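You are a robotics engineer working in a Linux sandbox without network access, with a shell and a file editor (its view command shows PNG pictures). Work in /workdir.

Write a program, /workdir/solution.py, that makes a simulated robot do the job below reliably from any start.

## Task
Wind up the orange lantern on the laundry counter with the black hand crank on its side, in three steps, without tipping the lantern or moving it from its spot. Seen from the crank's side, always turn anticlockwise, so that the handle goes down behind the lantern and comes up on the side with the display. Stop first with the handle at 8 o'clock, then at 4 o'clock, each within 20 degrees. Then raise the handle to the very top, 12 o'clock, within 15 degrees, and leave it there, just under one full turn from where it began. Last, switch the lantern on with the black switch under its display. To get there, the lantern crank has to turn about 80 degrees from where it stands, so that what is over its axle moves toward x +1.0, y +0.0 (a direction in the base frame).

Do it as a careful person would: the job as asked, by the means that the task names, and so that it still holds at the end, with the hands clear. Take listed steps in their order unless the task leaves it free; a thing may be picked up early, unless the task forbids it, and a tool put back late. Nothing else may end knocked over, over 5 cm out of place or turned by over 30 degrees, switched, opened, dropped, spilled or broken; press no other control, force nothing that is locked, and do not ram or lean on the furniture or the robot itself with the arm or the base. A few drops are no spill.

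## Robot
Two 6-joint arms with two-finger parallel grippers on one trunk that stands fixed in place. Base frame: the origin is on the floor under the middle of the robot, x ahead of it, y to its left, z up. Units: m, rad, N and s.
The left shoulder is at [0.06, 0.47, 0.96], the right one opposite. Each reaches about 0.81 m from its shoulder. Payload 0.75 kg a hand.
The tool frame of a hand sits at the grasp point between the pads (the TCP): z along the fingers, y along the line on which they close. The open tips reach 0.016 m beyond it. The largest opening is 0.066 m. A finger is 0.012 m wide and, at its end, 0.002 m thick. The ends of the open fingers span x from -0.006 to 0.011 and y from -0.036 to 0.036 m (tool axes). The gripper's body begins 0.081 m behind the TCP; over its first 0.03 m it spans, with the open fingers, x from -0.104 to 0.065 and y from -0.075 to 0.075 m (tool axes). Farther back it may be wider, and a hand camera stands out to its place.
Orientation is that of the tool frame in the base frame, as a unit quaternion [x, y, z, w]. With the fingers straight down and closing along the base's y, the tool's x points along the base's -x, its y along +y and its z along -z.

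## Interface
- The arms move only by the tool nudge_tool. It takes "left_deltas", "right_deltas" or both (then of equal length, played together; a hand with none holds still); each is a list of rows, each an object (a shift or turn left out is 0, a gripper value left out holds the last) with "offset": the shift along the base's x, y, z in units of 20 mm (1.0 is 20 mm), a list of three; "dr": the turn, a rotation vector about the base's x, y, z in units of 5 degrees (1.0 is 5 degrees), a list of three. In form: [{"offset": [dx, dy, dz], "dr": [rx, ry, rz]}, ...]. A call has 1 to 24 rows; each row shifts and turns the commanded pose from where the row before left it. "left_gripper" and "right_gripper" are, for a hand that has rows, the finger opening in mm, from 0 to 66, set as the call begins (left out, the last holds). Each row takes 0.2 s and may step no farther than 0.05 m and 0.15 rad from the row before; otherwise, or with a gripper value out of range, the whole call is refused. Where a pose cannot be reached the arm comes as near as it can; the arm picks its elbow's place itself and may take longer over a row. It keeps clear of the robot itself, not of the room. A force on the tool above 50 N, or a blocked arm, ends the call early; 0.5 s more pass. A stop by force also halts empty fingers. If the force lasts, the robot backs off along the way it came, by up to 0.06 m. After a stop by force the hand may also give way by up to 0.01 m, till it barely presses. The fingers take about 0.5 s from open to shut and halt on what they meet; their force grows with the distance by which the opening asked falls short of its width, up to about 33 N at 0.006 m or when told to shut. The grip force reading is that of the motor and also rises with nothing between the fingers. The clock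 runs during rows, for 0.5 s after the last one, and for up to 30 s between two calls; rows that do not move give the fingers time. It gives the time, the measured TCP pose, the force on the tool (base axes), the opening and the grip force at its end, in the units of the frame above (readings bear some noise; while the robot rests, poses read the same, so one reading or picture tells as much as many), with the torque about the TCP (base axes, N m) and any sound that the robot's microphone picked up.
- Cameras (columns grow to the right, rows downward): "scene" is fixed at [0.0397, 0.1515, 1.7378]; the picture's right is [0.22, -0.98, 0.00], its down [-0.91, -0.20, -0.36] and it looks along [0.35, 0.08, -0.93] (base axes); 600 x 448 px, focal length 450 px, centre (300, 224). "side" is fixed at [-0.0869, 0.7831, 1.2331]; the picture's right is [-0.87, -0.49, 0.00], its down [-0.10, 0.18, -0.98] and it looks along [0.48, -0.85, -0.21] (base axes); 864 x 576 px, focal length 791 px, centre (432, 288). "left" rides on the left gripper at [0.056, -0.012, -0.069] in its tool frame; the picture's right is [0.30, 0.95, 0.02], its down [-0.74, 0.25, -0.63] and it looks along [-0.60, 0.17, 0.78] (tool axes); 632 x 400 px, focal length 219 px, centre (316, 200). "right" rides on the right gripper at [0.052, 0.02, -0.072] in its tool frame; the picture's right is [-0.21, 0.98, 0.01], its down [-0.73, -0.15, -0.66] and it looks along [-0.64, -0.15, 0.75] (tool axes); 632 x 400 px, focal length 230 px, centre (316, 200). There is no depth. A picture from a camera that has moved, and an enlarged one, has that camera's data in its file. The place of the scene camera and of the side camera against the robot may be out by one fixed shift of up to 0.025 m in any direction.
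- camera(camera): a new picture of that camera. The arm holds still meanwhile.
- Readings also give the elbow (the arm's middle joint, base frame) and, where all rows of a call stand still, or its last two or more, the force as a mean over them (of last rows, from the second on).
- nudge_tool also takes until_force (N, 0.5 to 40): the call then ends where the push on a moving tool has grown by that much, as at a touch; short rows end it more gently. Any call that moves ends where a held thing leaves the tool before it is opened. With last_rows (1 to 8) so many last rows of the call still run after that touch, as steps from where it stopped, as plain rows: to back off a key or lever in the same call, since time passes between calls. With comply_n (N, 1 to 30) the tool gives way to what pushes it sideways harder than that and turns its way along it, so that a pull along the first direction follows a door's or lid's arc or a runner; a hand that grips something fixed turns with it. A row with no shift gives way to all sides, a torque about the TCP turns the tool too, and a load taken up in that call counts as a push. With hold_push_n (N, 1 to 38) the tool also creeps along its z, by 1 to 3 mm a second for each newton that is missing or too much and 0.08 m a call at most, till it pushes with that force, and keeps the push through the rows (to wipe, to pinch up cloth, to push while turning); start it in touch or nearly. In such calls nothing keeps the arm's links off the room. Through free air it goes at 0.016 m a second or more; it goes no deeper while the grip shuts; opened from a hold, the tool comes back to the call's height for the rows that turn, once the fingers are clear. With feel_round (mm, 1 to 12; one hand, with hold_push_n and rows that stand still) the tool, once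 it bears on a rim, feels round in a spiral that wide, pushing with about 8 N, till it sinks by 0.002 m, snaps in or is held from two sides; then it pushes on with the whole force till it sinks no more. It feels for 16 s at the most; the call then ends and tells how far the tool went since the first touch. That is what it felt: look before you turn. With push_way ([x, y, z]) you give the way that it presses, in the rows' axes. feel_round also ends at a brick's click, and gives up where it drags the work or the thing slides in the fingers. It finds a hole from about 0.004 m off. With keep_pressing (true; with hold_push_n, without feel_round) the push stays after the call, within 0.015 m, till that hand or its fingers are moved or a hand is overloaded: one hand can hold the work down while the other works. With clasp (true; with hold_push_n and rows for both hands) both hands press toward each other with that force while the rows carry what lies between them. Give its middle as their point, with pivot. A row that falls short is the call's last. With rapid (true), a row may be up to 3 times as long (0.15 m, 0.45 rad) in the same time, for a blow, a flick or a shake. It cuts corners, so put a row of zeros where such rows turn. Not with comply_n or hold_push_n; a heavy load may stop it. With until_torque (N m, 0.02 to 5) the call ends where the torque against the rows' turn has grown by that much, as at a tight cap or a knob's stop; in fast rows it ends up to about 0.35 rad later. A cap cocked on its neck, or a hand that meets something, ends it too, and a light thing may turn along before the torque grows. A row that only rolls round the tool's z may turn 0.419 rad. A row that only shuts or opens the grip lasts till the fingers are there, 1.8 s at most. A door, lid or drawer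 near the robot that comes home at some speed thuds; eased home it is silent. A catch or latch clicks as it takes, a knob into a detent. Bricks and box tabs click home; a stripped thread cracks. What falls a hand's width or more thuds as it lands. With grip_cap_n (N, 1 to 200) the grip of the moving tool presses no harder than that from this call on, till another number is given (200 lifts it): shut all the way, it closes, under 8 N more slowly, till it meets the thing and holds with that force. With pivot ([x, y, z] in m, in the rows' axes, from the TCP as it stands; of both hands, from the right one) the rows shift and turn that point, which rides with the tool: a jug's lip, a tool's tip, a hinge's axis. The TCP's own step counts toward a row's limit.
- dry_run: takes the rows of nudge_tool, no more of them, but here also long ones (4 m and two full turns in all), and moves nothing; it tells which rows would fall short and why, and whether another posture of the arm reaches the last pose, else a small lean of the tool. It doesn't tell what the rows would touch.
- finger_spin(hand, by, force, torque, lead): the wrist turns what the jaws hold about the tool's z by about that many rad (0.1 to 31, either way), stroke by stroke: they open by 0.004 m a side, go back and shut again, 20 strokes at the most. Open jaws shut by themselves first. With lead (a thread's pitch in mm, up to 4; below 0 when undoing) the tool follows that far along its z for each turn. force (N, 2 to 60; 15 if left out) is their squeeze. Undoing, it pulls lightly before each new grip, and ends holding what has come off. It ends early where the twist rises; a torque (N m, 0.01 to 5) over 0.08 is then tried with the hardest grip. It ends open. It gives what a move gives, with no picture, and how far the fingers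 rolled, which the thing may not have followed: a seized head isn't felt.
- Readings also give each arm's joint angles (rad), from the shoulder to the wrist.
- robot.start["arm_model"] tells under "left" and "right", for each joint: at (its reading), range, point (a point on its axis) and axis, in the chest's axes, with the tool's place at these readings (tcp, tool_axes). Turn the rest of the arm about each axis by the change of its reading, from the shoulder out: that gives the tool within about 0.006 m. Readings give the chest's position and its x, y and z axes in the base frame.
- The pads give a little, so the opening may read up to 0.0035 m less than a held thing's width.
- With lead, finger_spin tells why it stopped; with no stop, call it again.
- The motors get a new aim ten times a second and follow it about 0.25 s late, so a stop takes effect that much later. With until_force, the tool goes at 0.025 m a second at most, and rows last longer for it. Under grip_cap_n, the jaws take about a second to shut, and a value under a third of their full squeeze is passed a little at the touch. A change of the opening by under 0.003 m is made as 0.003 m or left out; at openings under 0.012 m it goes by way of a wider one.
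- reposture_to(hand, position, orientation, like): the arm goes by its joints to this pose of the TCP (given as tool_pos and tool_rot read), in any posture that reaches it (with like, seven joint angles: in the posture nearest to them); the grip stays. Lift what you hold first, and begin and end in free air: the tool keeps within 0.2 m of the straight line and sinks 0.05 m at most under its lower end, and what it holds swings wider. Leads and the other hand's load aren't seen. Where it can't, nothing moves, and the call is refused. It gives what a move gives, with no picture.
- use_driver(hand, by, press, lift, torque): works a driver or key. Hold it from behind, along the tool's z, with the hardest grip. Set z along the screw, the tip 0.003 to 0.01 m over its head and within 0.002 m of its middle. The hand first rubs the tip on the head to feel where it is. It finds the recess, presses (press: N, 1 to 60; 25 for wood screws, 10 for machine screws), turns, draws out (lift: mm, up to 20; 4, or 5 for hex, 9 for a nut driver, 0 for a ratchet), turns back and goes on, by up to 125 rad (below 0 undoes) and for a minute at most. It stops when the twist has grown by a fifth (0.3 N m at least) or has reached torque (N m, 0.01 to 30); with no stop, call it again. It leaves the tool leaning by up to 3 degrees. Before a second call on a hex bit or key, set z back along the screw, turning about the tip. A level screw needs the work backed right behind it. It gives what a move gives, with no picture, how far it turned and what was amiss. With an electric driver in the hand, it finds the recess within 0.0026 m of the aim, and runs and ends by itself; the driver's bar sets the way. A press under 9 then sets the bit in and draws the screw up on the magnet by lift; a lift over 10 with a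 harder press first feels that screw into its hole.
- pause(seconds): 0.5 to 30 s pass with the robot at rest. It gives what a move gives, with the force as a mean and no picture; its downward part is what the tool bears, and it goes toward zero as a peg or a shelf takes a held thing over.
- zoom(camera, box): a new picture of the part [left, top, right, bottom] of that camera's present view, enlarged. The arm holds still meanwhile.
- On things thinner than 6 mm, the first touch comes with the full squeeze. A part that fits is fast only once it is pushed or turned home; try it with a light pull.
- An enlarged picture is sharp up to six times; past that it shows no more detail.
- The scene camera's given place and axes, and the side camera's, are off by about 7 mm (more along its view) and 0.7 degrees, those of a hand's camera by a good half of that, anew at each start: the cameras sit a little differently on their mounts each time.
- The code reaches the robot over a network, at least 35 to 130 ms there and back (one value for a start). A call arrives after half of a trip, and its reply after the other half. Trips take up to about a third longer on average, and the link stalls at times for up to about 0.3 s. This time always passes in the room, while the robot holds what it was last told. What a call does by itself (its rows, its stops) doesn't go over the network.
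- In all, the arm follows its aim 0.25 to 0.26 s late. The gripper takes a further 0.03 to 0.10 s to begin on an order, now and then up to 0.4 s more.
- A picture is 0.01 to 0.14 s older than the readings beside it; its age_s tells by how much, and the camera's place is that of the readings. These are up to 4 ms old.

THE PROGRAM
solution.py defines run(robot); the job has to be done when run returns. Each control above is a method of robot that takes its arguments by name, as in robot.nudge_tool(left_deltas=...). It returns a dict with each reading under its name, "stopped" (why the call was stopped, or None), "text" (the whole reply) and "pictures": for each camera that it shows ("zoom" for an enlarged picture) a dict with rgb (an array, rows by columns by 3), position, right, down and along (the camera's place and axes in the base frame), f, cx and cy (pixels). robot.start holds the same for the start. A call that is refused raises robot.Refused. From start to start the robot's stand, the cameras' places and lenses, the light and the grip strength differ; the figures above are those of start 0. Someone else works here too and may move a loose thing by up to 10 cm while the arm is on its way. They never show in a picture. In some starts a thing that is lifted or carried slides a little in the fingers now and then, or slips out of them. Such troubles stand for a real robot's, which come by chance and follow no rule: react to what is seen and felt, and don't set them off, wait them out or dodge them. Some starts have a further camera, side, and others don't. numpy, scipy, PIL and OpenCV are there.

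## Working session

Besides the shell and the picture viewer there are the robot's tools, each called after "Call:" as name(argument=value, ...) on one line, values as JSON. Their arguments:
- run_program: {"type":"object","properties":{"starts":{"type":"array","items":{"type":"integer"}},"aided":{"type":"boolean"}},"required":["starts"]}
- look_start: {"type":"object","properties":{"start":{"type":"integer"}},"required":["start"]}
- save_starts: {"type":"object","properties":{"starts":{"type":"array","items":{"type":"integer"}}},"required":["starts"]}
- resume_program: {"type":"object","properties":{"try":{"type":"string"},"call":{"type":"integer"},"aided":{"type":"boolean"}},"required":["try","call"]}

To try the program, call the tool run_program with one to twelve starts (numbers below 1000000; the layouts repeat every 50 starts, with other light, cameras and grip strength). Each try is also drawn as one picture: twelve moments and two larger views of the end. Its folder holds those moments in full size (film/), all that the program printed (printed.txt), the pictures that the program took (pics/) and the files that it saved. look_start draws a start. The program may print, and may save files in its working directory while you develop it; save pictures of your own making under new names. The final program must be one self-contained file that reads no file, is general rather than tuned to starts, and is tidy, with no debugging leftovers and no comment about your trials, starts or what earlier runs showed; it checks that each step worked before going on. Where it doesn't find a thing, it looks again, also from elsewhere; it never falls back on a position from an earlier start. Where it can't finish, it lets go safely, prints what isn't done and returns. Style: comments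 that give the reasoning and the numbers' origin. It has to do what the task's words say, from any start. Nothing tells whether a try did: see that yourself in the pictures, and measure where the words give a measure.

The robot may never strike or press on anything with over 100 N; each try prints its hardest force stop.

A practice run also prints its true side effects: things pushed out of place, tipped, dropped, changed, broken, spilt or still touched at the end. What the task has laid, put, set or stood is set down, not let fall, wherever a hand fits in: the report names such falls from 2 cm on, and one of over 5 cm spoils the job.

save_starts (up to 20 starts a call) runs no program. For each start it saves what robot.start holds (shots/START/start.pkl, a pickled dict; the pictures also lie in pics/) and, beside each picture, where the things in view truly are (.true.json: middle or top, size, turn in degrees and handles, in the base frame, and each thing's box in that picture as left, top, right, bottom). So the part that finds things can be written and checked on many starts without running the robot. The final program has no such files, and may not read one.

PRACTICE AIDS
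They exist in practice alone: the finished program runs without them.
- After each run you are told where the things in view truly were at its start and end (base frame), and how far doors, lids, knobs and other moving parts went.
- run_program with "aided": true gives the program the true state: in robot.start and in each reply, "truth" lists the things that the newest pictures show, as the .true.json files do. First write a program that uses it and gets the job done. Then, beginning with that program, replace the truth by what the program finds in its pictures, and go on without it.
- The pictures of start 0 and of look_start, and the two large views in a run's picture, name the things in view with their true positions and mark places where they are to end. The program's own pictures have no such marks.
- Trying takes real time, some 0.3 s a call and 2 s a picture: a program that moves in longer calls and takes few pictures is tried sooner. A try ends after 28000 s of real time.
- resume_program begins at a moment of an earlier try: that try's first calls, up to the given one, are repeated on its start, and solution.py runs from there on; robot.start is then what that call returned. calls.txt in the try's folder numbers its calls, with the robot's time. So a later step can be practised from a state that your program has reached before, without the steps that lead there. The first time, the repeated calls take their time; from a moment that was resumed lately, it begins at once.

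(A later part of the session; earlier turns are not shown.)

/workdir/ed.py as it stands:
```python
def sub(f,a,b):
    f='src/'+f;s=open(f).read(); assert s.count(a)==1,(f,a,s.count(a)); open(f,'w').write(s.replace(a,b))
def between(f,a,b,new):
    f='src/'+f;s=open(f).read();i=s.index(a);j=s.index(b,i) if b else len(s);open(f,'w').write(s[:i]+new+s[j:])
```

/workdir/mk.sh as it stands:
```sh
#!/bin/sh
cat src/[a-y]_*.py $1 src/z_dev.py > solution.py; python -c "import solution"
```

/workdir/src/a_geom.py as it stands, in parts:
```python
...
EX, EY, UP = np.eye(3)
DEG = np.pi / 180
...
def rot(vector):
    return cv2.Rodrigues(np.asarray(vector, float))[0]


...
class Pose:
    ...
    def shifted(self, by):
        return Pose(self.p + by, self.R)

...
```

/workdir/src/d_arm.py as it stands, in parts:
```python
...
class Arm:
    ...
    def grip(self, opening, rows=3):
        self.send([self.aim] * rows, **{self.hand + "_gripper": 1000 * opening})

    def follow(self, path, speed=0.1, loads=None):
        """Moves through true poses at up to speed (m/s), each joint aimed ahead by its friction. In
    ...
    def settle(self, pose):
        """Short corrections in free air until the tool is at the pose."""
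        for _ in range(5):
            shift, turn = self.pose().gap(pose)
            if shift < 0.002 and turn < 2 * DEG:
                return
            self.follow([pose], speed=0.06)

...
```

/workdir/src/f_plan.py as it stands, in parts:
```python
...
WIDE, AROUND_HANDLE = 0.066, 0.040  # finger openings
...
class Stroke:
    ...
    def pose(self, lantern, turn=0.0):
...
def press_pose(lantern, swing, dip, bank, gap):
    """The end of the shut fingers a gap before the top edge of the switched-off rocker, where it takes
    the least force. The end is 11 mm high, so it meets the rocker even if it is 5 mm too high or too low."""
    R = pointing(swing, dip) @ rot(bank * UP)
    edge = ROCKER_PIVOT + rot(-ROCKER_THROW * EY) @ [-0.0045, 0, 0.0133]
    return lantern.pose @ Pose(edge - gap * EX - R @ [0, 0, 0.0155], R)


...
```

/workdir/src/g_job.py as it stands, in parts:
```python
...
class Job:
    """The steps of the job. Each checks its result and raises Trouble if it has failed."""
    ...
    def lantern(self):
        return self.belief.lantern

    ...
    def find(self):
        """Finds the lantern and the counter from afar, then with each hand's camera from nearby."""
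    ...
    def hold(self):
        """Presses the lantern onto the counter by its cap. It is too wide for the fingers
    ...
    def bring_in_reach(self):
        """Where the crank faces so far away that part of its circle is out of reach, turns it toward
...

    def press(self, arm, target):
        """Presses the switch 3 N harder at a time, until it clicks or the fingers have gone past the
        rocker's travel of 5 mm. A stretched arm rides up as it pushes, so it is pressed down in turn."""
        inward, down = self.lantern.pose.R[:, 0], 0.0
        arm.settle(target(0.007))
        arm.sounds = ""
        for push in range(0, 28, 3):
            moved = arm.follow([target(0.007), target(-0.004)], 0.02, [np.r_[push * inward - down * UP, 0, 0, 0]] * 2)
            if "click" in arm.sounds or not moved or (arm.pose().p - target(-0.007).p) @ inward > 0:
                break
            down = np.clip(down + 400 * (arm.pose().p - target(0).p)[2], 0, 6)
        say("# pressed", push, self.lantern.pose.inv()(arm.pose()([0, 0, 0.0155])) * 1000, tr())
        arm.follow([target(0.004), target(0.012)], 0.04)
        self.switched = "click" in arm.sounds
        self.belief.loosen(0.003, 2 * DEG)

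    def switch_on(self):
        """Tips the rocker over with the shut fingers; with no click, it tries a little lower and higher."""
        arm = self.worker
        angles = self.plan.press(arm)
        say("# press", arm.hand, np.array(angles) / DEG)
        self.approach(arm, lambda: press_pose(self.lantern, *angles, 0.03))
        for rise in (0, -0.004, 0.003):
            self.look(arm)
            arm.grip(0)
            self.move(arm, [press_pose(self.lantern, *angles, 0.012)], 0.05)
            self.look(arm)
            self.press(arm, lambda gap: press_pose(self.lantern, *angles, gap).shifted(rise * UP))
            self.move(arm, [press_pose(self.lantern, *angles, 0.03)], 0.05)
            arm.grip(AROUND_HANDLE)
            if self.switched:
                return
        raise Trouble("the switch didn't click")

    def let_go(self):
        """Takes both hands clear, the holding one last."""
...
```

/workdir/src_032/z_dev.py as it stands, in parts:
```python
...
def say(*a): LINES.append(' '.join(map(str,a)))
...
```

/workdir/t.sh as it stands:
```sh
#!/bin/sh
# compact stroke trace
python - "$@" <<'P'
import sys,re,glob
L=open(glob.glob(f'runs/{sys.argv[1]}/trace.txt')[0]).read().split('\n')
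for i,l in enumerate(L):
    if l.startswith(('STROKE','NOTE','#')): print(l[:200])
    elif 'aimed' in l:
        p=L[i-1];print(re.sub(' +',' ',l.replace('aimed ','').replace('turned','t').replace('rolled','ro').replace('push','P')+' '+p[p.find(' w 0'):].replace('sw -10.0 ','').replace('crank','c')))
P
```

Call:
run_program(starts=[13,24,28,29,9], aided=true)

```text
start 13: the program ran to its end; ended at 392 s after 238 calls; force stops 0; side effects: none; picture: runs/035_start13/film.png
truly, at the start (base frame, m): lantern crank middle [0.546, -0.074, 0.987], turned to 40.0 degrees (shut 0.0, open 360.0); lantern switch middle [0.454, -0.057, 0.925], turned to -10.0 degrees (shut -10.0, open 10.0); wind-up lantern middle [0.485, -0.095, 0.991], turned -141.0 degrees; canvas shoe middle [0.421, -0.443, 0.917], turned -8.0 degrees; shoe dryer button middle [0.519, -0.49, 0.9], slid to -0.0 (shut 0.0, open 0.003); hand towel middle [0.583, 0.37, 0.942], its own corners [[0.41, 0.362, 0.824], [0.732, 0.345, 0.814], [0.746, 0.36, 0.846], [0.433, 0.407, 0.825]], 12% lying open
truly, at the end (base frame, m): lantern crank middle [0.522, -0.054, 0.994], turned to 354.7 degrees (shut 0.0, open 360.0); lantern switch middle [0.446, -0.059, 0.926], turned to 10.0 degrees (shut -10.0, open 10.0); wind-up lantern middle [0.478, -0.097, 0.991], turned -139.0 degrees; canvas shoe middle [0.421, -0.443, 0.917], turned -8.0 degrees; shoe dryer button middle [0.519, -0.49, 0.9], slid to -0.0 (shut 0.0, open 0.003); tea towel middle [0.711, 0.274, 1.194], its own corners [[0.567, 0.284, 1.091], [0.838, 0.246, 1.1], [0.85, 0.275, 1.093], [0.58, 0.302, 1.102]], 12% lying open; hand towel middle [0.583, 0.37, 0.942], its own corners [[0.41, 0.362, 0.824], [0.732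, 0.345, 0.814], [0.746, 0.36, 0.846], [0.433, 0.407, 0.825]], 12% lying open
truly, parts that move: lantern crank turns from 0 (shut) to 360 (open) degrees: 40 at the start, 40 to 354.8 on the way, 354.7 at the end; lantern switch turns from -10 (shut) to 10 (open) degrees: -10 at the start, -10 to 10 on the way, 10 at the end; shoe dryer button slides from 0 (shut) to 3 (open) mm: -0 at the start, -0 to -0 on the way, -0 at the end; sewing drawer slides from 0 (shut) to 390 (open) mm: 0 at the start, 0 to 0 on the way, 0 at the end
Letting go: the left camera doesn't find the lantern where it was
{'tilt': 0, 'back': 1.9, 'top': 354.8, 'shift': 18, 'yaw': 23.0, 't': 391.6} || crank 354.7 sw 10.0 d[-7 -2] yaw +2 tilt 0 ['# LOOK AGAIN'] ['pressed 27 [-48.5  -3.7  59.7]', 'pressed 15 [-49.3  -1.8  54.8]']

start 24: the program ran to its end; ended at 194 s after 105 calls; force stops 0; side effects: none; picture: runs/035_start24/film.png
truly, at the start (base frame, m): lantern crank middle [0.44, 0.215, 0.981], turned to 40.0 degrees (shut 0.0, open 360.0); lantern switch middle [0.368, 0.156, 0.919], turned to -10.0 degrees (shut -10.0, open 10.0); wind-up lantern middle [0.417, 0.155, 0.985], turned -91.0 degrees; canvas shoe middle [0.427, -0.175, 0.911], turned 3.0 degrees; shoe dryer button middle [0.532, -0.202, 0.894], slid to -0.0 (shut 0.0, open 0.003); tea towel middle [0.568, 0.585, 1.188], its own corners [[0.425, 0.566, 1.085], [0.698, 0.583, 1.094], [0.704, 0.613, 1.087], [0.434, 0.587, 1.096]], 12% lying open; hand towel middle [0.424, 0.653, 0.936], its own corners [[0.255, 0.612, 0.818], [0.575, 0.659, 0.808], [0.585, 0.676, 0.84], [0.269, 0.66, 0.819]], 12% lying open
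truly, at the end (base frame, m): lantern crank middle [0.416, 0.215, 0.988], turned to 356.2 degrees (shut 0.0, open 360.0); lantern switch middle [0.367, 0.155, 0.92], turned to 10.0 degrees (shut -10.0, open 10.0); wind-up lantern middle [0.417, 0.154, 0.985], turned -91.0 degrees; canvas shoe middle [0.427, -0.175, 0.911], turned 3.0 degrees; shoe dryer button middle [0.532, -0.202, 0.894], slid to -0.0 (shut 0.0, open 0.003); tea towel middle [0.568, 0.585, 1.188], its own corners [[0.425, 0.566, 1.085], [0.698, 0.583, 1.094], [0.704, 0.613, 1.087], [0.434, 0.587, 1.096]], 12% lying open; hand towel middle [0.424, 0.653, 0.936], its own corners [[0.255, 0.612, 0.818], [0.575, 0.659, 0.808], [0.585, 0.676, 0.84], [0.269, 0.66, 0.819]], 12% lying open; shoe dryer middle [0.687, -0.074, 0.944], turned -84.0 degrees
truly, parts that move: lantern crank turns from 0 (shut) to 360 (open) degrees: 40 at the start, 40 to 356.2 on the way, 356.2 at the end; lantern switch turns from -10 (shut) to 10 (open) degrees: -10 at the start, -10 to 10 on the way, 10 at the end; shoe dryer button slides from 0 (shut) to 3 (open) mm: -0 at the start, -0 to -0 on the way, -0 at the end; sewing drawer slides from 0 (shut) to 390 (open) mm: 0 at the start, 0 to 0 on the way, 0 at the end
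{'tilt': 0, 'back': 0.1, 'top': 356.2, 'shift': 1, 'yaw': 0, 't': 193.5} || crank 356.2 sw 10.0 d[ 0 -1] yaw +0 tilt 0 [] ['pressed 0 [-53.4   0.   58.3] ']

start 28: the program ran to its end; ended at 243 s after 139 calls; force stops 0; side effects: none; picture: runs/035_start28/film.png
truly, at the start (base frame, m): lantern crank middle [0.505, 0.114, 0.99], turned to 40.0 degrees (shut 0.0, open 360.0); lantern switch middle [0.412, 0.104, 0.929], turned to -10.0 degrees (shut -10.0, open 10.0); wind-up lantern middle [0.452, 0.076, 0.995], turned -125.0 degrees; canvas shoe middle [0.455, -0.256, 0.921], turned 1.0 degrees; hand towel middle [0.486, 0.572, 0.945], its own corners [[0.316, 0.537, 0.827], [0.637, 0.571, 0.817], [0.647, 0.588, 0.849], [0.331, 0.585, 0.829]], 12% lying open; tea towel middle [0.627, 0.498, 1.197], its own corners [[0.484, 0.485, 1.095], [0.757, 0.491, 1.104], [0.764, 0.521, 1.096], [0.493, 0.505, 1.106]], 12% lying open; shoe dryer button middle [0.56, -0.287, 0.904], slid to -0.0 (shut 0.0, open 0.003)
truly, at the end (base frame, m): lantern crank middle [0.485, 0.128, 0.998], turned to 354.9 degrees (shut 0.0, open 360.0); lantern switch middle [0.412, 0.104, 0.929], turned to 10.0 degrees (shut -10.0, open 10.0); wind-up lantern middle [0.453, 0.076, 0.995], turned -125.0 degrees; canvas shoe middle [0.455, -0.256, 0.921], turned 1.0 degrees; tea towel middle [0.627, 0.498, 1.197], its own corners [[0.484, 0.485, 1.095], [0.757, 0.491, 1.104], [0.764, 0.521, 1.096], [0.493, 0.505, 1.106]], 12% lying open; hand towel middle [0.486, 0.572, 0.945], its own corners [[0.316, 0.537, 0.827], [0.637, 0.571, 0.817], [0.647, 0.588, 0.849], [0.331, 0.585, 0.829]], 12% lying open
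truly, parts that move: lantern crank turns from 0 (shut) to 360 (open) degrees: 40 at the start, 40 to 354.9 on the way, 354.9 at the end; lantern switch turns from -10 (shut) to 10 (open) degrees: -10 at the start, -10 to 10 on the way, 10 at the end; shoe dryer button slides from 0 (shut) to 3 (open) mm: -0 at the start, -0 to -0 on the way, -0 at the end; sewing drawer slides from 0 (shut) to 390 (open) mm: 0 at the start, 0 to 0 on the way, 0 at the end
While letting go: the right arm was held up on its way
{'tilt': 0, 'back': 0.7, 'top': 354.9, 'shift': 1, 'yaw': 0, 't': 243.2} || crank 354.9 sw 10.0 d[1 0] yaw +0 tilt 0 [] ['pressed 0 [-54.   -2.2  54.7] ']

start 29: the program ran to its end; ended at 196 s after 106 calls; force stops 0; side effects: none; picture: runs/035_start29/film.png
truly, at the start (base frame, m): lantern crank middle [0.478, 0.113, 0.99], turned to 40.0 degrees (shut 0.0, open 360.0); lantern switch middle [0.405, 0.055, 0.929], turned to -10.0 degrees (shut -10.0, open 10.0); wind-up lantern middle [0.454, 0.053, 0.995], turned -92.0 degrees; canvas shoe middle [0.449, -0.279, 0.921], turned 0.0 degrees; hand towel middle [0.499, 0.548, 0.945], its own corners [[0.329, 0.517, 0.828], [0.65, 0.544, 0.817], [0.661, 0.56, 0.849], [0.345, 0.565, 0.829]], 12% lying open; tea towel middle [0.639, 0.471, 1.198], its own corners [[0.495, 0.461, 1.095], [0.769, 0.461, 1.104], [0.776, 0.49, 1.096], [0.505, 0.481, 1.106]], 12% lying open; shoe dryer button middle [0.553, -0.313, 0.904], slid to -0.0 (shut 0.0, open 0.003)
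truly, at the end (base frame, m): lantern crank middle [0.454, 0.113, 0.998], turned to 356.4 degrees (shut 0.0, open 360.0); lantern switch middle [0.405, 0.054, 0.929], turned to 10.0 degrees (shut -10.0, open 10.0); wind-up lantern middle [0.454, 0.053, 0.995], turned -92.0 degrees; canvas shoe middle [0.449, -0.279, 0.921], turned 0.0 degrees; tea towel middle [0.639, 0.471, 1.198], its own corners [[0.495, 0.461, 1.095], [0.769, 0.461, 1.104], [0.776, 0.49, 1.096], [0.505, 0.481, 1.106]], 12% lying open; shoe dryer button middle [0.553, -0.313, 0.904], slid to -0.0 (shut 0.0, open 0.003); hand towel middle [0.499, 0.548, 0.945], its own corners [[0.329, 0.517, 0.828], [0.65, 0.544, 0.817], [0.661, 0.56, 0.849], [0.345, 0.565, 0.829]], 12% lying open
truly, parts that move: lantern crank turns from 0 (shut) to 360 (open) degrees: 40 at the start, 40 to 356.4 on the way, 356.4 at the end; lantern switch turns from -10 (shut) to 10 (open) degrees: -10 at the start, -10 to 10 on the way, 10 at the end; shoe dryer button slides from 0 (shut) to 3 (open) mm: -0 at the start, -0 to -0 on the way, -0 at the end; sewing drawer slides from 0 (shut) to 390 (open) mm: 65.1 at the start, 65.1 to 65.1 on the way, 65.1 at the end
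{'tilt': 0, 'back': 0, 'top': 356.4, 'shift': 0, 'yaw': 0, 't': 196.0} || crank 356.4 sw 10.0 d[0 0] yaw +0 tilt 0 [] ['pressed 0 [-52.8  -0.4  57.9] ']

start 9: the program ran to its end; ended at 320 s after 187 calls; force stops 0; side effects: none; picture: runs/035_start9/film.png
truly, at the start (base frame, m): lantern crank middle [0.525, 0.051, 0.982], turned to 40.0 degrees (shut 0.0, open 360.0); lantern switch middle [0.455, -0.011, 0.921], turned to -10.0 degrees (shut -10.0, open 10.0); wind-up lantern middle [0.504, -0.01, 0.987], turned -89.0 degrees; canvas shoe middle [0.471, -0.35, 0.913], turned -3.0 degrees; hand towel middle [0.557, 0.474, 0.938], its own corners [[0.385, 0.451, 0.82], [0.707, 0.463, 0.809], [0.719, 0.479, 0.841], [0.403, 0.497, 0.821]], 12% lying open; shoe dryer button middle [0.573, -0.388, 0.896], slid to -0.0 (shut 0.0, open 0.003)
truly, at the end (base frame, m): lantern crank middle [0.493, 0.054, 0.99], turned to 352.8 degrees (shut 0.0, open 360.0); lantern switch middle [0.45, -0.008, 0.921], turned to 10.0 degrees (shut -10.0, open 10.0); wind-up lantern middle [0.5, -0.007, 0.987], turned -88.0 degrees; canvas shoe middle [0.471, -0.35, 0.913], turned -3.0 degrees; shoe dryer button middle [0.573, -0.388, 0.896], slid to -0.0 (shut 0.0, open 0.003); tea towel middle [0.693, 0.391, 1.19], its own corners [[0.549, 0.387, 1.087], [0.822, 0.375, 1.096], [0.831, 0.404, 1.089], [0.559, 0.407, 1.098]], 12% lying open
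truly, parts that move: lantern crank turns from 0 (shut) to 360 (open) degrees: 40 at the start, 39.9 to 352.8 on the way, 352.8 at the end; lantern switch turns from -10 (shut) to 10 (open) degrees: -10 at the start, -10 to 10 on the way, 10 at the end; shoe dryer button slides from 0 (shut) to 3 (open) mm: -0 at the start, -0 to -0 on the way, -0 at the end; sewing drawer slides from 0 (shut) to 390 (open) mm: 0 at the start, 0 to 0 on the way, 0 at the end
{'tilt': 0, 'back': 0.2, 'top': 352.8, 'shift': 7, 'yaw': 2.0, 't': 320.3} || crank 352.8 sw 10.0 d[-4  3] yaw +1 tilt 0 [] ['pressed 0 [-53.1  -0.2  59.1] ']
```

```bash
cd /workdir && ./t.sh 035_start13 | grep -v "^ " | cut -c1-120; sed -n '/^# press left/,$p' runs/035_start13/trace.txt | cut -c1-160 | sed 's/|| crank 354.[0-9]//' | head -75
```

```text
#   sweep q0.64 crank 42.0 sup 0.51 27 || crank 40.0 sw -10.0 d[0 0] yaw +0 tilt 0
# hold dip 24.0 0.15304166707539968
# held [-1.8, -1.6, 29.4] [ 1.3 -0.1  1.2] || crank 40.0 sw -10.0 d[0 0] yaw -1 tilt 0
# turned 6.669043519951413 || crank 40.0 sw -10.0 d[ 0 -2] yaw +7 tilt 0
# turned 14.437108699316955 || crank 40.0 sw -10.0 d[ 1 -4] yaw +15 tilt 0
# turned 22.677883525526415 || crank 40.0 sw -10.0 d[ 2 -5] yaw +23 tilt 0
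STROKE 50/110:25 e4 False
#   sweep q0.43 crank 74.1 sup 0.35 130 || crank 73.5 sw -10.0 d[ 1 -4] yaw +23 tilt 0
STROKE 54/94:15 e2 True
# LOOK AGAIN
# TROUBLE the left camera doesn't find the lantern where it was
#   sweep q0.64 crank 74.8 sup 0.69 52 || crank 73.9 sw -10.0 d[ 1 -4] yaw +23 tilt 0
# hold dip 23.0 0.15793965890261652
# held [2.8, 2.2, 32.6] [0.5 0.  1. ] || crank 73.9 sw -10.0 d[ 1 -4] yaw +23 tilt 0
STROKE 46/70:15 e0 False
#   sweep q0.57 crank 88.9 sup 0.35 105 || crank 88.4 sw -10.0 d[ 1 -4] yaw +23 tilt 0
STROKE 50/66:16 e2 True
#   sweep q0.49 crank 109.8 sup 0.31 132 || crank 108.5 sw -10.0 d[ 1 -4] yaw +23 tilt 0
STROKE 54/62:10 e5 True
#   sweep q0.50 crank 123.4 sup 0.36 134 || crank 122.3 sw -10.0 d[ 1 -4] yaw +23 tilt 0
# stop 123.39927374028068 || crank 122.3 sw -10.0 d[ 1 -4] yaw +23 tilt 0
STROKE 54/62:19 e3 True
#   sweep q0.50 crank 144.2 sup 0.37 136 || crank 143.8 sw -10.0 d[ 0 -3] yaw +23 tilt 0
STROKE 54/58:24 e3 True
#   sweep q0.44 crank 166.6 sup 0.26 133 || crank 165.0 sw -10.0 d[ 0 -3] yaw +23 tilt 0
# harder 4.501230211731764 || crank 165.0 sw -10.0 d[ 0 -3] yaw +23 tilt 0
STROKE 54/54:24 e2 True
#   sweep q0.49 crank 192.5 sup 0.22 101 || crank 193.5 sw -10.0 d[ 0 -3] yaw +23 tilt 0
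STROKE 50/46:24 e3 True
#   sweep q0.60 crank 219.4 sup 0.43 83 || crank 219.6 sw -10.0 d[ 0 -3] yaw +23 tilt 0
STROKE 62/50:21 e12 True
#   sweep q0.62 crank 241.1 sup 0.51 82 || crank 240.8 sw -10.0 d[ 0 -3] yaw +23 tilt 0
# stop 241.12632787780674 || crank 240.8 sw -10.0 d[ 0 -3] yaw +23 tilt 0
STROKE 58/50:23 e10 True
#   sweep q0.64 crank 264.8 sup 0.55 79 || crank 264.6 sw -10.0 d[ 0 -3] yaw +23 tilt 0
STROKE 58/50:23 e10 True
#   sweep q0.59 crank 288.6 sup 0.47 96 || crank 288.2 sw -10.0 d[ 0 -3] yaw +23 tilt 0
STROKE 58/54:22 e9 True
#   sweep q0.64 crank 314.7 sup 0.55 102 || crank 314.3 sw -10.0 d[ 0 -3] yaw +23 tilt 0
STROKE 58/58:21 e7 True
#   sweep q0.63 crank 334.1 sup 0.49 109 || crank 334.1 sw -10.0 d[ 0 -3] yaw +23 tilt 0
STROKE 54/62:22 e6 True
#   sweep q0.60 crank 355.2 sup 0.42 110 || crank 354.8 sw -10.0 d[ 0 -4] yaw +23 tilt 0
# stop 355.1922001763287 || crank 354.8 sw -10.0 d[ 0 -4] yaw +23 tilt 0
# press left [10. 15. 15.]
# pressed 27 [-48.5  -3.7  59.7] || crank 354.8 sw -9.0 d[  7 -11] yaw +23 tilt 0
NOTE None {'heard': 'click'}
# pressed 15 [-49.3  -1.8  54.8] || crank 354.8 sw 10.0 d[ 10 -16] yaw +23 tilt 0
# turned 16.55896512661949 || crank 354.8 sw 10.0 d[ 1 -6] yaw +17 tilt 0
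# turned 11.32999038144099 || crank 354.8 sw 10.0 d[-2 -5] yaw +12 tilt 0
# turned 5.42883562170062 || crank 354.8 sw 10.0 d[-4 -3] yaw +6 tilt 0
# turned 1.3657172475314943 || crank 354.8 sw 10.0 d[-6 -2] yaw +2 tilt 0
#   sweep q0.67 crank 354.8 sup 0.55 41 || crank 354.7 sw 10.0 d[-7 -2] yaw +2 tilt 0
# press left [10. 15. 15.]
312.4 l 8  err [ 0.4 -1.5  0.1] [ 0.3  0.1 -0. ] F [ 19 -17   2] w 0.0403  sw -10.0 d[ 0 -4] yaw +23 tilt 0
324.3 l 36  err [0.4 1.8 0.9] [0.2 0.2 0.4] F [  4 -19  -5] w 0.0403  sw -10.0 d[ 0 -4] yaw +23 tilt 0
   pic 51 q0.66 n451 [ 1.  -1.8  0.9] [-0.1 -0.2 -0.2 -0. ] crank 355.2 sup 0.58 36 chi 1  sw -10.0 d[ 0 -4] yaw +23 tilt 0
327.8 l 10  err [-0.1 -0.  -1.6] [0.4 0.2 0.4] F [-7 16  3] w 0.0403  sw -10.0 d[ 0 -4] yaw +23 tilt 0
   pic 52 q0.69 n449 [-0.6 -0.4  0.1] [ 0.1  0.  -0.1 -0. ] crank 355.2 sup 0.21 6 chi 0  sw -10.0 d[ 0 -4] yaw +23 tilt 0
330.1 l 3 {'left_gripper': 0} err [ 1.8 -1.6 -0.6] [-0.3 -0.1  0. ] F [-2  3  4] w 0.0  sw -10.0 d[ 0 -4] yaw +23 tilt 0
331.2 l 3  err [-0.3 -0.3 -1. ] [0.  0.2 0.2] F [-8 18  3] w 0.0  sw -10.0 d[ 0 -4] yaw +23 tilt 0
   pic 53 q0.63 n294 [-0.  -0.4  0. ] [-0.  -0.3  0.  -0.1] crank 355.1 sup 0.51 32 chi 0  sw -10.0 d[ 0 -4] yaw +23 tilt 0
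333.1 l 2  err [-0.3  0.9  0.3] [ 0.2 -0.  -0.2] F [-8 17  2] w 0.0  sw -10.0 d[ 0 -4] yaw +23 tilt 0
334.3 l 3  err [-2.7 -0.8  2.5] [-0.1 -0.1 -0.2] F [-15  24   4] w 0.0  sw -9.3 d[ 4 -8] yaw +23 tilt 0
335.0 l 1  err [-2.1 -1.7  2.6] [-0.2  0.  -0.4] F [-17  24   6] w 0.0  sw -9.3 d[ 5 -9] yaw +23 tilt 0
335.8 l 1  err [-1.8 -1.9  2.7] [-0.1  0.1 -0.3] F [-16  22   7] w 0.0  sw -9.3 d[ 5 -9] yaw +23 tilt 0
336.6 l 1  err [-1.1 -2.8  2.7] [-0.1 -0.  -0.3] F [-14  22   7] w 0.0  sw -9.2 d[  5 -10] yaw +23 tilt 0
337.4 l 1  err [-0.8 -3.1  2.5] [-0.2 -0.1 -0.4] F [-14  11   9] w 0.0  sw -9.2 d[  6 -10] yaw +23 tilt 0
338.1 l 1  err [-0.3 -3.6  2.5] [-0.4 -0.3 -0.5] F [-19  23  10] w 0.0  sw -9.2 d[  6 -10] yaw +23 tilt 0
338.9 l 1  err [ 0.  -3.8  2.5] [-0.3 -0.3 -0.6] F [-18  14  10] w 0.0  sw -9.2 d[  6 -11] yaw +23 tilt 0
339.7 l 1  err [-0.  -3.9  2.3] [-0.3 -0.2 -0.7] F [-17  11   8] w 0.0  sw -9.1 d[  6 -11] yaw +23 tilt 0
340.4 l 1  err [ 0.3 -4.1  2.3] [-0.2 -0.3 -0.7] F [-16   5   9] w 0.0  sw -9.1 d[  7 -11] yaw +23 tilt 0
341.2 l 1  err [ 0.3 -4.1  2.3] [-0.2 -0.3 -0.8] F [-19   8   9] w 0.0  sw -9.0 d[  7 -11] yaw +23 tilt 0
# pressed 27 [-48.5  -3.7  59.7]  sw -9.0 d[  7 -11] yaw +23 tilt 0
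343.4 l 8  err [ 0.3  0.7 -1.9] [-0.1  0.2 -0.2] F [  9 -20  -7] w 0.0  sw -9.9 d[  7 -11] yaw +23 tilt 0
344.6 l 3  err [-0.5  1.   2.3] [-0.1 -0.2  0.2] F [ 4 -7 -6] w 0.0  sw -9.9 d[  7 -11] yaw +23 tilt 0
345.9 l 3 {'left_gripper': 40.0} err [-1.   1.   2.5] [-0.1 -0.2  0.3] F [  5 -10  -6] w 0.04  sw -9.9 d[  7 -11] yaw +23 tilt 0
   pic 54 q0.67 n439 [ 6.1 -7.8 -0.3] [ 0.1  0.1 -0.6 -0. ] crank 355.0 sup 0.29 9 chi 9  sw -9.9 d[  7 -11] yaw +23 tilt 0
348.2 l 3 {'left_gripper': 0} err [-2.3  2.5  1. ] [ 0.1 -0.2  0.5] F [ 3 -7 -6] w 0.0  sw -10.0 d[  7 -11] yaw +23 tilt 0
349.8 l 5  err [-0.1 -0.2 -0.3] [-0.3  0.2 -0.1] F [-8 18  3] w 0.0  sw -10.0 d[  7 -11] yaw +23 tilt 0
   pic 55 q0.63 n297 [ 0.2 -0.8  0.1] [-0.1 -0.2 -0.1 -0. ] crank 355.0 sup 0.49 32 chi 1  sw -10.0 d[  7 -11] yaw +23 tilt 0
351.6 l 2  err [ 0.3 -0.4  1.1] [ 0.3  0.1 -0.1] F [-8 19  3] w 0.0  sw -10.0 d[  7 -11] yaw +23 tilt 0
352.8 l 3  err [-5.9 -0.5 -0.1] [0.3 0.2 0.1] F [-18  28   6] w 0.0  sw -9.0 d[  9 -14] yaw +23 tilt 0
353.6 l 1  err [-5.3 -1.5 -0.1] [ 0.1  0.2 -0.2] F [-19  27   6] w 0.0  sw -9.0 d[  9 -15] yaw +23 tilt 0
354.3 l 1  err [-4.8 -2.  -0.2] [-0.1  0.1 -0.1] F [-20  26   6] w 0.0  sw -8.9 d[ 10 -15] yaw +23 tilt 0
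355.1 l 1  err [-4.4 -2.5 -0. ] [-0.1  0.1 -0.2] F [-20  23   5] w 0.0  sw -8.9 d[ 10 -16] yaw +23 tilt 0
355.9 l 1  err [-4.2 -2.6 -0. ] [-0.2  0.2 -0.2] F [-22  24   5] w 0.0  sw -8.9 d[ 10 -16] yaw +23 tilt 0
NOTE None {'heard': 'click'}
356.9 l 1  err [ 0.5 -2.2  1.4] [-0.1 -0.2 -0.3] F [-16  17   4] w 0.0  sw 10.0 d[ 10 -16] yaw +23 tilt 0
# pressed 15 [-49.3  -1.8  54.8]  sw 10.0 d[ 10 -16] yaw +23 tilt 0
358.8 l 7  err [ 0.2 -0.7 -0.9] [0.2 0.1 0.2] F [ 10 -21  -6] w 0.0  sw 10.0 d[ 10 -16] yaw +23 tilt 0
360.0 l 3  err [ 0.2 -0.8 -0. ] [0.1 0.  0. ] F [  9 -20  -6] w 0.0  sw 10.0 d[ 10 -16] yaw +23 tilt 0
361.4 l 3 {'left_gripper': 40.0} err [ 0.1 -0.5 -0.1] [-0.1 -0.   0. ] F [  7 -20  -7] w 0.04  sw 10.0 d[ 10 -16] yaw +23 tilt 0
367.2 l 19  err [-0.2  1.3  5.2] [-0.5 -0.2  0. ] F [ 2 -4 -5] w 0.04  sw 10.0 d[ 10 -16] yaw +23 tilt 0
369.0 r 6  err [ 0.7 -3.   0.4] [-0.5 -0.2  0.2] F [-11 -15  22] w 0.066  sw 10.0 d[ 1 -6] yaw +17 tilt 0
   pic 56 q0.64 n373 [-4.2  5.4 -0.7] [0.3 0.2 2.  0. ] crank 355.0 sup 0.71 60 chi 2  sw 10.0 d[ 1 -6] yaw +17 tilt 0
# turned 16.55896512661949  sw 10.0 d[ 1 -6] yaw +17 tilt 0
371.6 l 5  err [ 1.   0.4 -0.8] [-0.2 -0.  -0.1] F [ 13 -20   7] w 0.04  sw 10.0 d[ 1 -6] yaw +17 tilt 0
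372.9 r 4  err [-1.9  1.4 -0. ] [-0.5 -0.3  0.7] F [-10 -15  23] w 0.066  sw 10.0 d[-2 -5] yaw +12 tilt 0
   pic 57 q0.66 n377 [-3.2  0.7  0. ] [ 0.   0.1  2.7 -0. ] crank 355.0 sup 0.67 58 chi 1  sw 10.0 d[-2 -5] yaw +12 tilt 0
# turned 11.32999038144099  sw 10.0 d[-2 -5] yaw +12 tilt 0
375.6 l 5  err [ 1.6  1.8 -0.4] [-0.   0.1  0.1] F [ 16 -21   9] w 0.04  sw 10.0 d[-2 -5] yaw +12 tilt 0
376.9 r 3  err [-1.6  1.9  0. ] [-0.4 -0.1  1. ] F [-10 -15  21] w 0.066  sw 10.0 d[-4 -3] yaw +6 tilt 0
   pic 58 q0.65 n365 [-3.2  2.1 -0. ] [ 0.1  0.1  2.1 -0. ] crank 355.0 sup 0.64 44 chi 1  sw 10.0 d[-4 -3] yaw +6 tilt 0
# turned 5.42883562170062  sw 10.0 d[-4 -3] yaw +6 tilt 0
379.5 l 5  err [-1.7  0.4  0.2] [-0.   0.2  0.2] F [ 16 -20  11] w 0.04  sw 10.0 d[-4 -3] yaw +6 tilt 0
380.5 r 2  err [-1.9  0.8  0.1] [-0.1 -0.1  0.9] F [-10 -16  23] w 0.066  sw 10.0 d[-6 -2] yaw +2 tilt 0
   pic 59 q0.64 n351 [-2.2  1.2  0.1] [ 0.   0.   1.4 -0. ] crank 354.9 sup 0.59 39 chi 1  sw 10.0 d[-6 -2] yaw +2 tilt 0
# turned 1.3657172475314943  sw 10.0 d[-6 -2] yaw +2 tilt 0
383.0 l 4  err [-1.2  0.3 -1.1] [ 0.3 -0.   0.2] F [ 3 -2  0] w 0.04  sw 10.0 d[-6 -2] yaw +2 tilt 0
384.6 l 5  err [-0.7 -1.8 -1. ] [ 0.1 -0.  -0.3] F [ 11 -18   7] w 0.04  sw 10.0 d[-6 -2] yaw +2 tilt 0
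386.0 r 4  err [-2.3  2.2 -0.6] [-0.1 -0.2  1. ] F [5 7 2] w 0.066  sw 10.0 d[-6 -2] yaw +2 tilt 0
388.2 r 8  err [-0.6  2.4 -4.6] [-0.1  0.4  0.5] F [ 2  1 -9] w 0.066  sw 10.0 d[-7 -2] yaw +2 tilt 0
391.6 r 14  err [-1.4 -0.8  3. ] [ 0.3 -0.2 -0.3] F [11 12  5] w 0.066  sw 10.0 d[-7 -2] yaw +2 tilt 0
   pic 60 q0.67 n376 [-2.1  1.3  0.7] [-0.2 -0.2  0.3 -0.2] crank 354.8 sup 0.55 41 chi 1  sw 10.0 d[-7 -2] yaw +2 tilt 0
#   sweep q0.67 crank 354.8 sup 0.55 41  sw 10.0 d[-7 -2] yaw +2 tilt 0
```

```bash
cd /workdir && tail -12 runs/035_start28/trace.txt | cut -c1-150;  sed -n '/^# hold dip/,/^# held/p' runs/035_start28/trace.txt | cut -c1-150; python - <<'P'
import pickle
log=pickle.load(open('runs/035_start28/log.pkl','rb'))
for e in log:
    if e.get('hand')=='right': print(e['o']['time_s'],e['cmd'][0].round(3),e['o']['right_tool_pos'],e['way'],[l[:200] for l in e['o']['text'].split('\n') if not l.startswith(('left_','right_','chest','time'))])
P
```

```text
# pressed 0 [-54.   -2.2  54.7] || crank 354.9 sw 10.0 d[0 0] yaw +0 tilt 0
220.7 l 6  err [-5.2  0.9  1.6] [-0.3 -0.2  0.1] F [  9 -12  -6] w 0.0 || crank 354.9 sw 10.0 d[1 0] yaw +0 tilt 0
221.9 l 3  err [-1.7  0.4  0.9] [-0.3 -0.2  0.1] F [  9 -11  -6] w 0.0 || crank 354.9 sw 10.0 d[1 0] yaw +0 tilt 0
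223.2 l 3 {'left_gripper': 40.0} err [-1.9  0.5  1.3] [-0.4 -0.4  0.1] F [  9 -11  -6] w 0.0399 || crank 354.9 sw 10.0 d[1 0] yaw +0 tilt 0
224.6 l 4  err [-2.2  0.4  1.4] [-0.5 -0.2  0.2] F [ 3 -5 -3] w 0.0399 || crank 354.9 sw 10.0 d[1 0] yaw +0 tilt 0
234.6 l 32  err [-3.4  3.  -0.4] [ 0.5 -0.3 -0.2] F [ 0 -2 -9] w 0.0399 || crank 354.9 sw 10.0 d[1 0] yaw +0 tilt 0
235.9 r 4  err [ 2.7  6.9 96. ] [ 9.1 -6.2  0.5] F [-2 -1 -9] w 0.0661 || crank 354.9 sw 10.0 d[1 0] yaw +0 tilt 0
239.6 r 15  err [ -0.8  -1.5 115.7] [10.  -7.7 -0.1] F [ 2  2 -4] w 0.0661 || crank 354.9 sw 10.0 d[1 0] yaw +0 tilt 0
240.9 r 4  err [ -0.1  -0.8 117.1] [10.4 -7.9 -0.1] F [ -6 -10 -13] w 0.0661 || crank 354.9 sw 10.0 d[1 0] yaw +0 tilt 0
243.2 r 8  err [ 1.1  5.  -0.1] [0.8 0.2 0.2] F [-3 -5 -2] w 0.0661 || crank 354.9 sw 10.0 d[1 0] yaw +0 tilt 0
   pic 26 q0.69 n413 [-0.2 -0.1  1.4] [ 0.  -0.4 -0.6 -0.7] crank 354.7 sup 0.70 64 chi 1 || crank 354.9 sw 10.0 d[1 0] yaw +0 tilt 0
#   sweep q0.69 crank 354.7 sup 0.70 64 || crank 354.9 sw 10.0 d[1 0] yaw +0 tilt 0
# hold dip 19.0 0.0815624282594617
 25.3 r 18  err [0.7 0.7 0.1] [ 0.6 -0.3  0.2] F [11 19 41] w 0.0657 || crank 40.0 sw -10.0 d[0 0] yaw +0 tilt 0
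# held [11.3, 19.1, 40.8] [0.7 0.7 0.1] || crank 40.0 sw -10.0 d[0 0] yaw +0 tilt 0
9.3 [ 0.339 -0.021  1.147] [0.3425, -0.014, 1.1261] [0 0 1 1 0 0] ["right joints allow a turn about the tool's z of: [2.967, -2.967]"]
16.5 [0.415 0.039 1.138] [0.4141, 0.0387, 1.1354] [0 1 1 0 0 1] ["right joints allow a turn about the tool's z of: [3.142, -3.142]"]
19.2 [0.444 0.078 1.146] [0.443, 0.0766, 1.1363] [0 1 0 1 1 0] ["right joints allow a turn about the tool's z of: [2.967, -3.142]"]
21.2 [0.443 0.077 1.129] [0.4435, 0.0775, 1.1258] [0 1 1 0 0 1] ["right joints allow a turn about the tool's z of: [2.967, -3.142]"]
25.3 [0.445 0.079 1.037] [0.4437, 0.0778, 1.1173] [0 1 1 0 0 1] ["right joints allow a turn about the tool's z of: [2.967, -3.142]"]
64.5 [0.445 0.079 1.017] [0.4436, 0.0778, 1.1171] [0 1 1 0 0 1] ["right joints allow a turn about the tool's z of: [2.967, -3.142]"]
85.1 [0.445 0.079 1.016] [0.4436, 0.0779, 1.1171] [0 1 1 0 0 1] ["right joints allow a turn about the tool's z of: [2.967, -3.142]"]
108.3 [0.445 0.079 1.016] [0.4435, 0.078, 1.117] [0 1 1 0 0 1] ["right joints allow a turn about the tool's z of: [2.967, -3.142]"]
129.2 [0.445 0.079 1.016] [0.4434, 0.078, 1.117] [0 1 1 0 0 1] ["right joints allow a turn about the tool's z of: [2.967, -3.142]"]
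148.6 [0.445 0.079 1.016] [0.4437, 0.0778, 1.117] [0 1 1 0 0 1] ["right joints allow a turn about the tool's z of: [2.967, -3.142]"]
163.7 [0.445 0.079 1.016] [0.4437, 0.0778, 1.117] [0 1 1 0 0 1] ["right joints allow a turn about the tool's z of: [2.967, -3.142]"]
186.8 [0.445 0.079 1.016] [0.4438, 0.0777, 1.117] [0 1 1 0 0 1] ["right joints allow a turn about the tool's z of: [2.967, -3.142]"]
235.9 [0.442 0.076 1.135] [0.4456, 0.0829, 1.2152] [0 1 1 0 0 1] ["right joints allow a turn about the tool's z of: [3.142, -3.142]"]
239.6 [ 0.345 -0.034  1.14 ] [0.3472, -0.0295, 1.2367] [1 0 1 0 1 1] ["right joints allow a turn about the tool's z of: [2.967, -2.967]"]
240.9 [ 0.344 -0.034  1.251] [0.3478, -0.0288, 1.2382] [1 0 1 0 1 1] ["right joints allow a turn about the tool's z of: [2.967, -2.967]"]
243.2 [ 0.349 -0.026  1.121] [0.3496, -0.0221, 1.1196] [0 1 1 1 0 1] ["right joints allow a turn about the tool's z of: [2.967, -2.967]"]
```

```bash
cd /workdir && python - <<'P'
import pickle,numpy as np
for d in ('035_start28','035_start13','035_start9'):
    log=[e for e in pickle.load(open(f'runs/{d}/log.pkl','rb')) if 'o' in e];print(d)
    for i,e in enumerate(log):
        if e['hand']=='right' and e['o']['time_s']>20 or d.endswith('13') and 330<e['o']['time_s']<345: print(e['hand'][0],e['o']['time_s'],(1000*(e['cmd'][0]-e['o'][e['hand']+'_tool_pos'])).round(),e['o']['right_tool_pos'],e['o']['right_contact_force'])
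P
grep -h "# harder" runs/035_start28/trace.txt runs/035_start9/trace.txt | cut -c1-90
```

```text
035_start28
r 21.2 [-0. -0.  3.] [0.4435, 0.0775, 1.1258] [3.5, 3.4, 7.1]
r 25.3 [  1.   2. -80.] [0.4437, 0.0778, 1.1173] [11.3, 19.1, 40.8]
r 64.5 [   1.    2. -101.] [0.4436, 0.0778, 1.1171] [6.3, 14.5, 46.8]
r 85.1 [   1.    1. -101.] [0.4436, 0.0779, 1.1171] [7.4, 12.4, 46.0]
r 108.3 [   1.    1. -101.] [0.4435, 0.078, 1.117] [7.1, 12.2, 45.4]
r 129.2 [   1.    1. -101.] [0.4434, 0.078, 1.117] [6.9, 12.3, 44.4]
r 148.6 [   1.    2. -101.] [0.4437, 0.0778, 1.117] [4.4, 3.6, 41.2]
r 163.7 [   1.    1. -101.] [0.4437, 0.0778, 1.117] [-0.1, 4.0, 39.8]
r 186.8 [   1.    2. -101.] [0.4438, 0.0777, 1.117] [6.8, 10.2, 44.1]
r 235.9 [ -4.  -7. -80.] [0.4456, 0.0829, 1.2152] [-1.8, -1.0, -8.7]
r 239.6 [ -2.  -4. -97.] [0.3472, -0.0295, 1.2367] [2.4, 2.1, -4.4]
r 240.9 [-4. -6. 13.] [0.3478, -0.0288, 1.2382] [-6.5, -9.7, -13.4]
r 243.2 [-1. -4.  2.] [0.3496, -0.0221, 1.1196] [-3.2, -4.7, -1.8]
035_start13
r 20.3 [ 1. -1.  4.] [0.4945, -0.0908, 1.1111] [0.8, 1.5, 7.1]
r 23.9 [ -1.  -3. -63.] [0.4952, -0.0906, 1.1028] [-1.8, -1.6, 29.4]
r 25.9 [  1.   3. -53.] [0.4936, -0.0894, 1.1033] [-16.8, -10.5, 20.8]
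r 29.0 [  2.   3. -51.] [0.4927, -0.0896, 1.1036] [-16.8, -9.8, 21.5]
r 32.3 [  3.   1. -49.] [0.4925, -0.09, 1.1037] [-16.4, -8.7, 20.8]
r 85.9 [-1. -3. 16.] [0.4919, -0.0885, 1.1034] [-2.6, -2.5, -2.0]
r 88.0 [-5. -6. 30.] [0.493, -0.0918, 1.1488] [0.4, 1.7, -7.3]
r 91.3 [-5. -3. 13.] [0.3762, -0.1853, 1.1042] [10.8, 8.9, 2.5]
r 96.4 [-2. -4. 20.] [0.372, -0.1978, 1.1185] [0.5, 1.6, -8.3]
r 104.0 [ 2. -2.  3.] [0.4564, -0.1265, 1.1194] [-0.7, 2.4, 6.7]
r 107.5 [ 1. -1. 10.] [0.4973, -0.0955, 1.1217] [-11.8, -10.9, -5.0]
r 109.7 [-0. -2.  4.] [0.4972, -0.0951, 1.1112] [0.6, 1.4, 5.5]
r 113.2 [ -0.  -3. -62.] [0.4961, -0.0946, 1.1029] [2.8, 2.2, 32.6]
r 187.1 [ -0.  -5. -77.] [0.4954, -0.0935, 1.1029] [2.1, 3.1, 39.2]
l 330.1 [ 1. -1.  7.] [0.4957, -0.0939, 1.1028] [1.9, 1.5, 39.7]
l 331.2 [ 2. -1.  7.] [0.4958, -0.0939, 1.1028] [1.0, 1.9, 39.6]
l 333.1 [ 2. -3.  8.] [0.4958, -0.0939, 1.1028] [1.9, 1.6, 40.4]
l 334.3 [ 5. -1.  5.] [0.4991, -0.0982, 1.1025] [2.8, -0.4, 37.2]
l 335.0 [7. 2. 3.] [0.5, -0.099, 1.1026] [4.9, -1.7, 37.2]
l 335.8 [9. 4. 1.] [0.5002, -0.0991, 1.1026] [4.3, -0.1, 37.5]
l 336.6 [11.  6. -1.] [0.5009, -0.1001, 1.1026] [4.1, 0.5, 37.5]
l 337.4 [13.  8. -3.] [0.5012, -0.1005, 1.1026] [5.5, -0.9, 37.5]
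l 338.1 [14. 10. -5.] [0.5015, -0.1007, 1.1027] [5.4, -0.5, 37.3]
l 338.9 [17. 12. -6.] [0.5017, -0.101, 1.1027] [5.6, -0.7, 37.6]
l 339.7 [19. 14. -5.] [0.502, -0.1012, 1.1026] [7.1, -0.1, 38.2]
l 340.4 [21. 15. -4.] [0.5022, -0.1015, 1.1026] [6.3, -0.3, 38.3]
l 341.2 [24. 17. -3.] [0.5022, -0.1015, 1.1026] [6.8, 0.5, 39.0]
l 343.4 [-2. -1. 29.] [0.5021, -0.1013, 1.1026] [4.2, -1.1, 40.7]
l 344.6 [-1. -1. 25.] [0.5021, -0.1013, 1.1026] [4.7, -1.4, 40.3]
r 369.0 [  1.   3. -53.] [0.4986, -0.0975, 1.1045] [-11.1, -15.1, 22.0]
r 372.9 [  3.   1. -50.] [0.4976, -0.0971, 1.1058] [-9.7, -14.8, 22.6]
r 376.9 [  2.   2. -50.] [0.4966, -0.0961, 1.1069] [-9.6, -14.9, 21.3]
r 380.5 [  2.   4. -50.] [0.495, -0.0959, 1.1076] [-9.6, -16.1, 22.7]
r 386.0 [-1. -3. 15.] [0.4946, -0.0945, 1.1069] [4.7, 6.8, 2.5]
r 388.2 [-5. -6. 29.] [0.4719, -0.0974, 1.1464] [2.0, 0.8, -8.6]
r 391.6 [-2. -5. 12.] [0.3706, -0.1863, 1.1032] [11.1, 11.5, 4.8]
035_start9
r 20.2 [-2.  1.  5.] [0.4961, -0.0062, 1.1165] [0.6, -1.4, 4.7]
r 24.0 [ -1.   2. -73.] [0.4955, -0.0056, 1.1092] [0.1, 0.8, 29.6]
r 60.8 [ -2.   2. -90.] [0.496, -0.0062, 1.1087] [-0.8, -1.9, 39.8]
r 76.1 [ -1.   1. -91.] [0.4961, -0.0062, 1.1087] [-3.3, -2.9, 35.2]
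r 92.0 [ -1.   1. -91.] [0.4957, -0.0059, 1.1087] [-3.3, -4.1, 35.7]
r 104.4 [ -1.   1. -91.] [0.4956, -0.0058, 1.1086] [-1.8, -5.5, 34.0]
r 150.1 [ -1.   1. -91.] [0.4954, -0.0056, 1.1086] [-2.0, -4.8, 35.0]
r 171.0 [  0.  -1. -91.] [0.4935, -0.004, 1.1087] [-2.3, -3.1, 35.3]
r 191.8 [  1.  -1. -91.] [0.4916, -0.0021, 1.1087] [-5.1, -6.1, 33.0]
r 209.9 [ -1.   1. -91.] [0.4916, -0.0021, 1.1087] [0.9, 2.9, 39.4]
r 232.9 [  0.  -1. -91.] [0.4899, -0.0007, 1.1087] [-2.9, -5.1, 35.1]
r 253.4 [ -1.   0. -91.] [0.4895, -0.0003, 1.1086] [-0.5, -1.7, 38.5]
r 274.0 [ -3.   2. -91.] [0.4908, -0.0014, 1.1086] [-1.8, -3.7, 37.1]
r 315.2 [-2. -1. 17.] [0.4906, -0.0019, 1.1095] [-2.9, -1.6, -1.3]
r 317.7 [-7. -5. 34.] [0.4861, -0.0055, 1.1551] [0.7, 1.5, -7.4]
r 320.3 [-5. -2. 18.] [0.388, -0.1022, 1.1118] [8.6, 7.8, 0.6]
# harder 4.99281817609448 || crank 81.2 sw -10.0 d[0 0] yaw +0 tilt 0
# harder 5.344679181240941 || crank 119.2 sw -10.0 d[0 0] yaw +0 tilt 0
# harder 6.627834627953934 || crank 180.0 sw -10.0 d[0 0] yaw +0 tilt 0
# harder 6.707049569575101 || crank 241.2 sw -10.0 d[0 0] yaw +0 tilt 0
# harder 7.017728872171103 || crank 277.9 sw -10.0 d[0 0] yaw +0 tilt 0
# harder 6.800379342884358 || crank 304.9 sw -10.0 d[0 0] yaw +0 tilt 0
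# harder 7.296011103173947 || crank 354.9 sw -10.0 d[0 0] yaw +0 tilt 0
# harder 4.684243732881942 || crank 80.8 sw -10.0 d[1 0] yaw +0 tilt 0
# harder 4.437111892384176 || crank 96.3 sw -10.0 d[1 0] yaw +0 tilt 0
# harder 4.441829374810441 || crank 110.1 sw -10.0 d[0 0] yaw +0 tilt 0
# harder 4.425889051473255 || crank 117.0 sw -10.0 d[0 0] yaw +0 tilt 0
# harder 4.237882530518415 || crank 154.1 sw -10.0 d[0 0] yaw +0 tilt 0
# harder 7.036832110953624 || crank 194.2 sw -10.0 d[-2  1] yaw +1 tilt 0
# harder 9.228888943282428 || crank 223.2 sw -10.0 d[-4  3] yaw +2 tilt 0
# harder 9.287016334543964 || crank 240.2 sw -10.0 d[-4  3] yaw +2 tilt 0
# harder 11.130668821696412 || crank 281.4 sw -10.0 d[-5  4] yaw +2 tilt 0
# harder 11.964079875753226 || crank 321.7 sw -10.0 d[-6  5] yaw +2 tilt 0
# harder 10.483824669223878 || crank 352.8 sw -10.0 d[-4  4] yaw +1 tilt 0
```

```bash
cd /workdir && cat > e1.py <<'E'
from ed import *
between('g_job.py','    def press(self, arm, target):','''        say("# pressed"''','''    def press(self, arm, touch):
        """Presses the switch, which the fingers meet at the pose touch, 3 N harder at a time until it clicks
        or they have gone past its travel of 5 mm. They follow the rocker's edge, which rises by 30 degrees as
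        it goes in: under a level push, friction all but locks it."""
        way = self.lantern.pose.R @ rot(-30 * DEG * EY) @ EX
        arm.settle(touch.shifted(-0.007 * way))
        arm.sounds = ""
        for push in range(0, 28, 3):
            moved = arm.follow([touch.shifted(-0.007 * way), touch.shifted(0.004 * way)], 0.02, [np.r_[push * way, 0, 0, 0]] * 2)
            if "click" in arm.sounds or not moved or (arm.pose().p - touch.p) @ way > 0.008:
                break
''')
sub('g_job.py','arm.follow([target(0.004), target(0.012)], 0.04)','arm.follow([touch.shifted(-gap * self.lantern.pose.R[:, 0]) for gap in (0.004, 0.012)], 0.04)')
sub('g_job.py','lambda gap: press_pose(self.lantern, *angles, gap).shifted(rise * UP)','press_pose(self.lantern, *angles, 0).shifted(rise * UP)')
E
python e1.py; cat > osw.py <<'E'

def run(robot):
    job = Job(robot)
    try:
        job.find(); job.hold(); job.bring_in_reach(); job.worker.grip(AROUND_HANDLE); job.switch_on()
    finally: job.let_go()
E
./mk.sh osw.py
```

```text
(no output)
```

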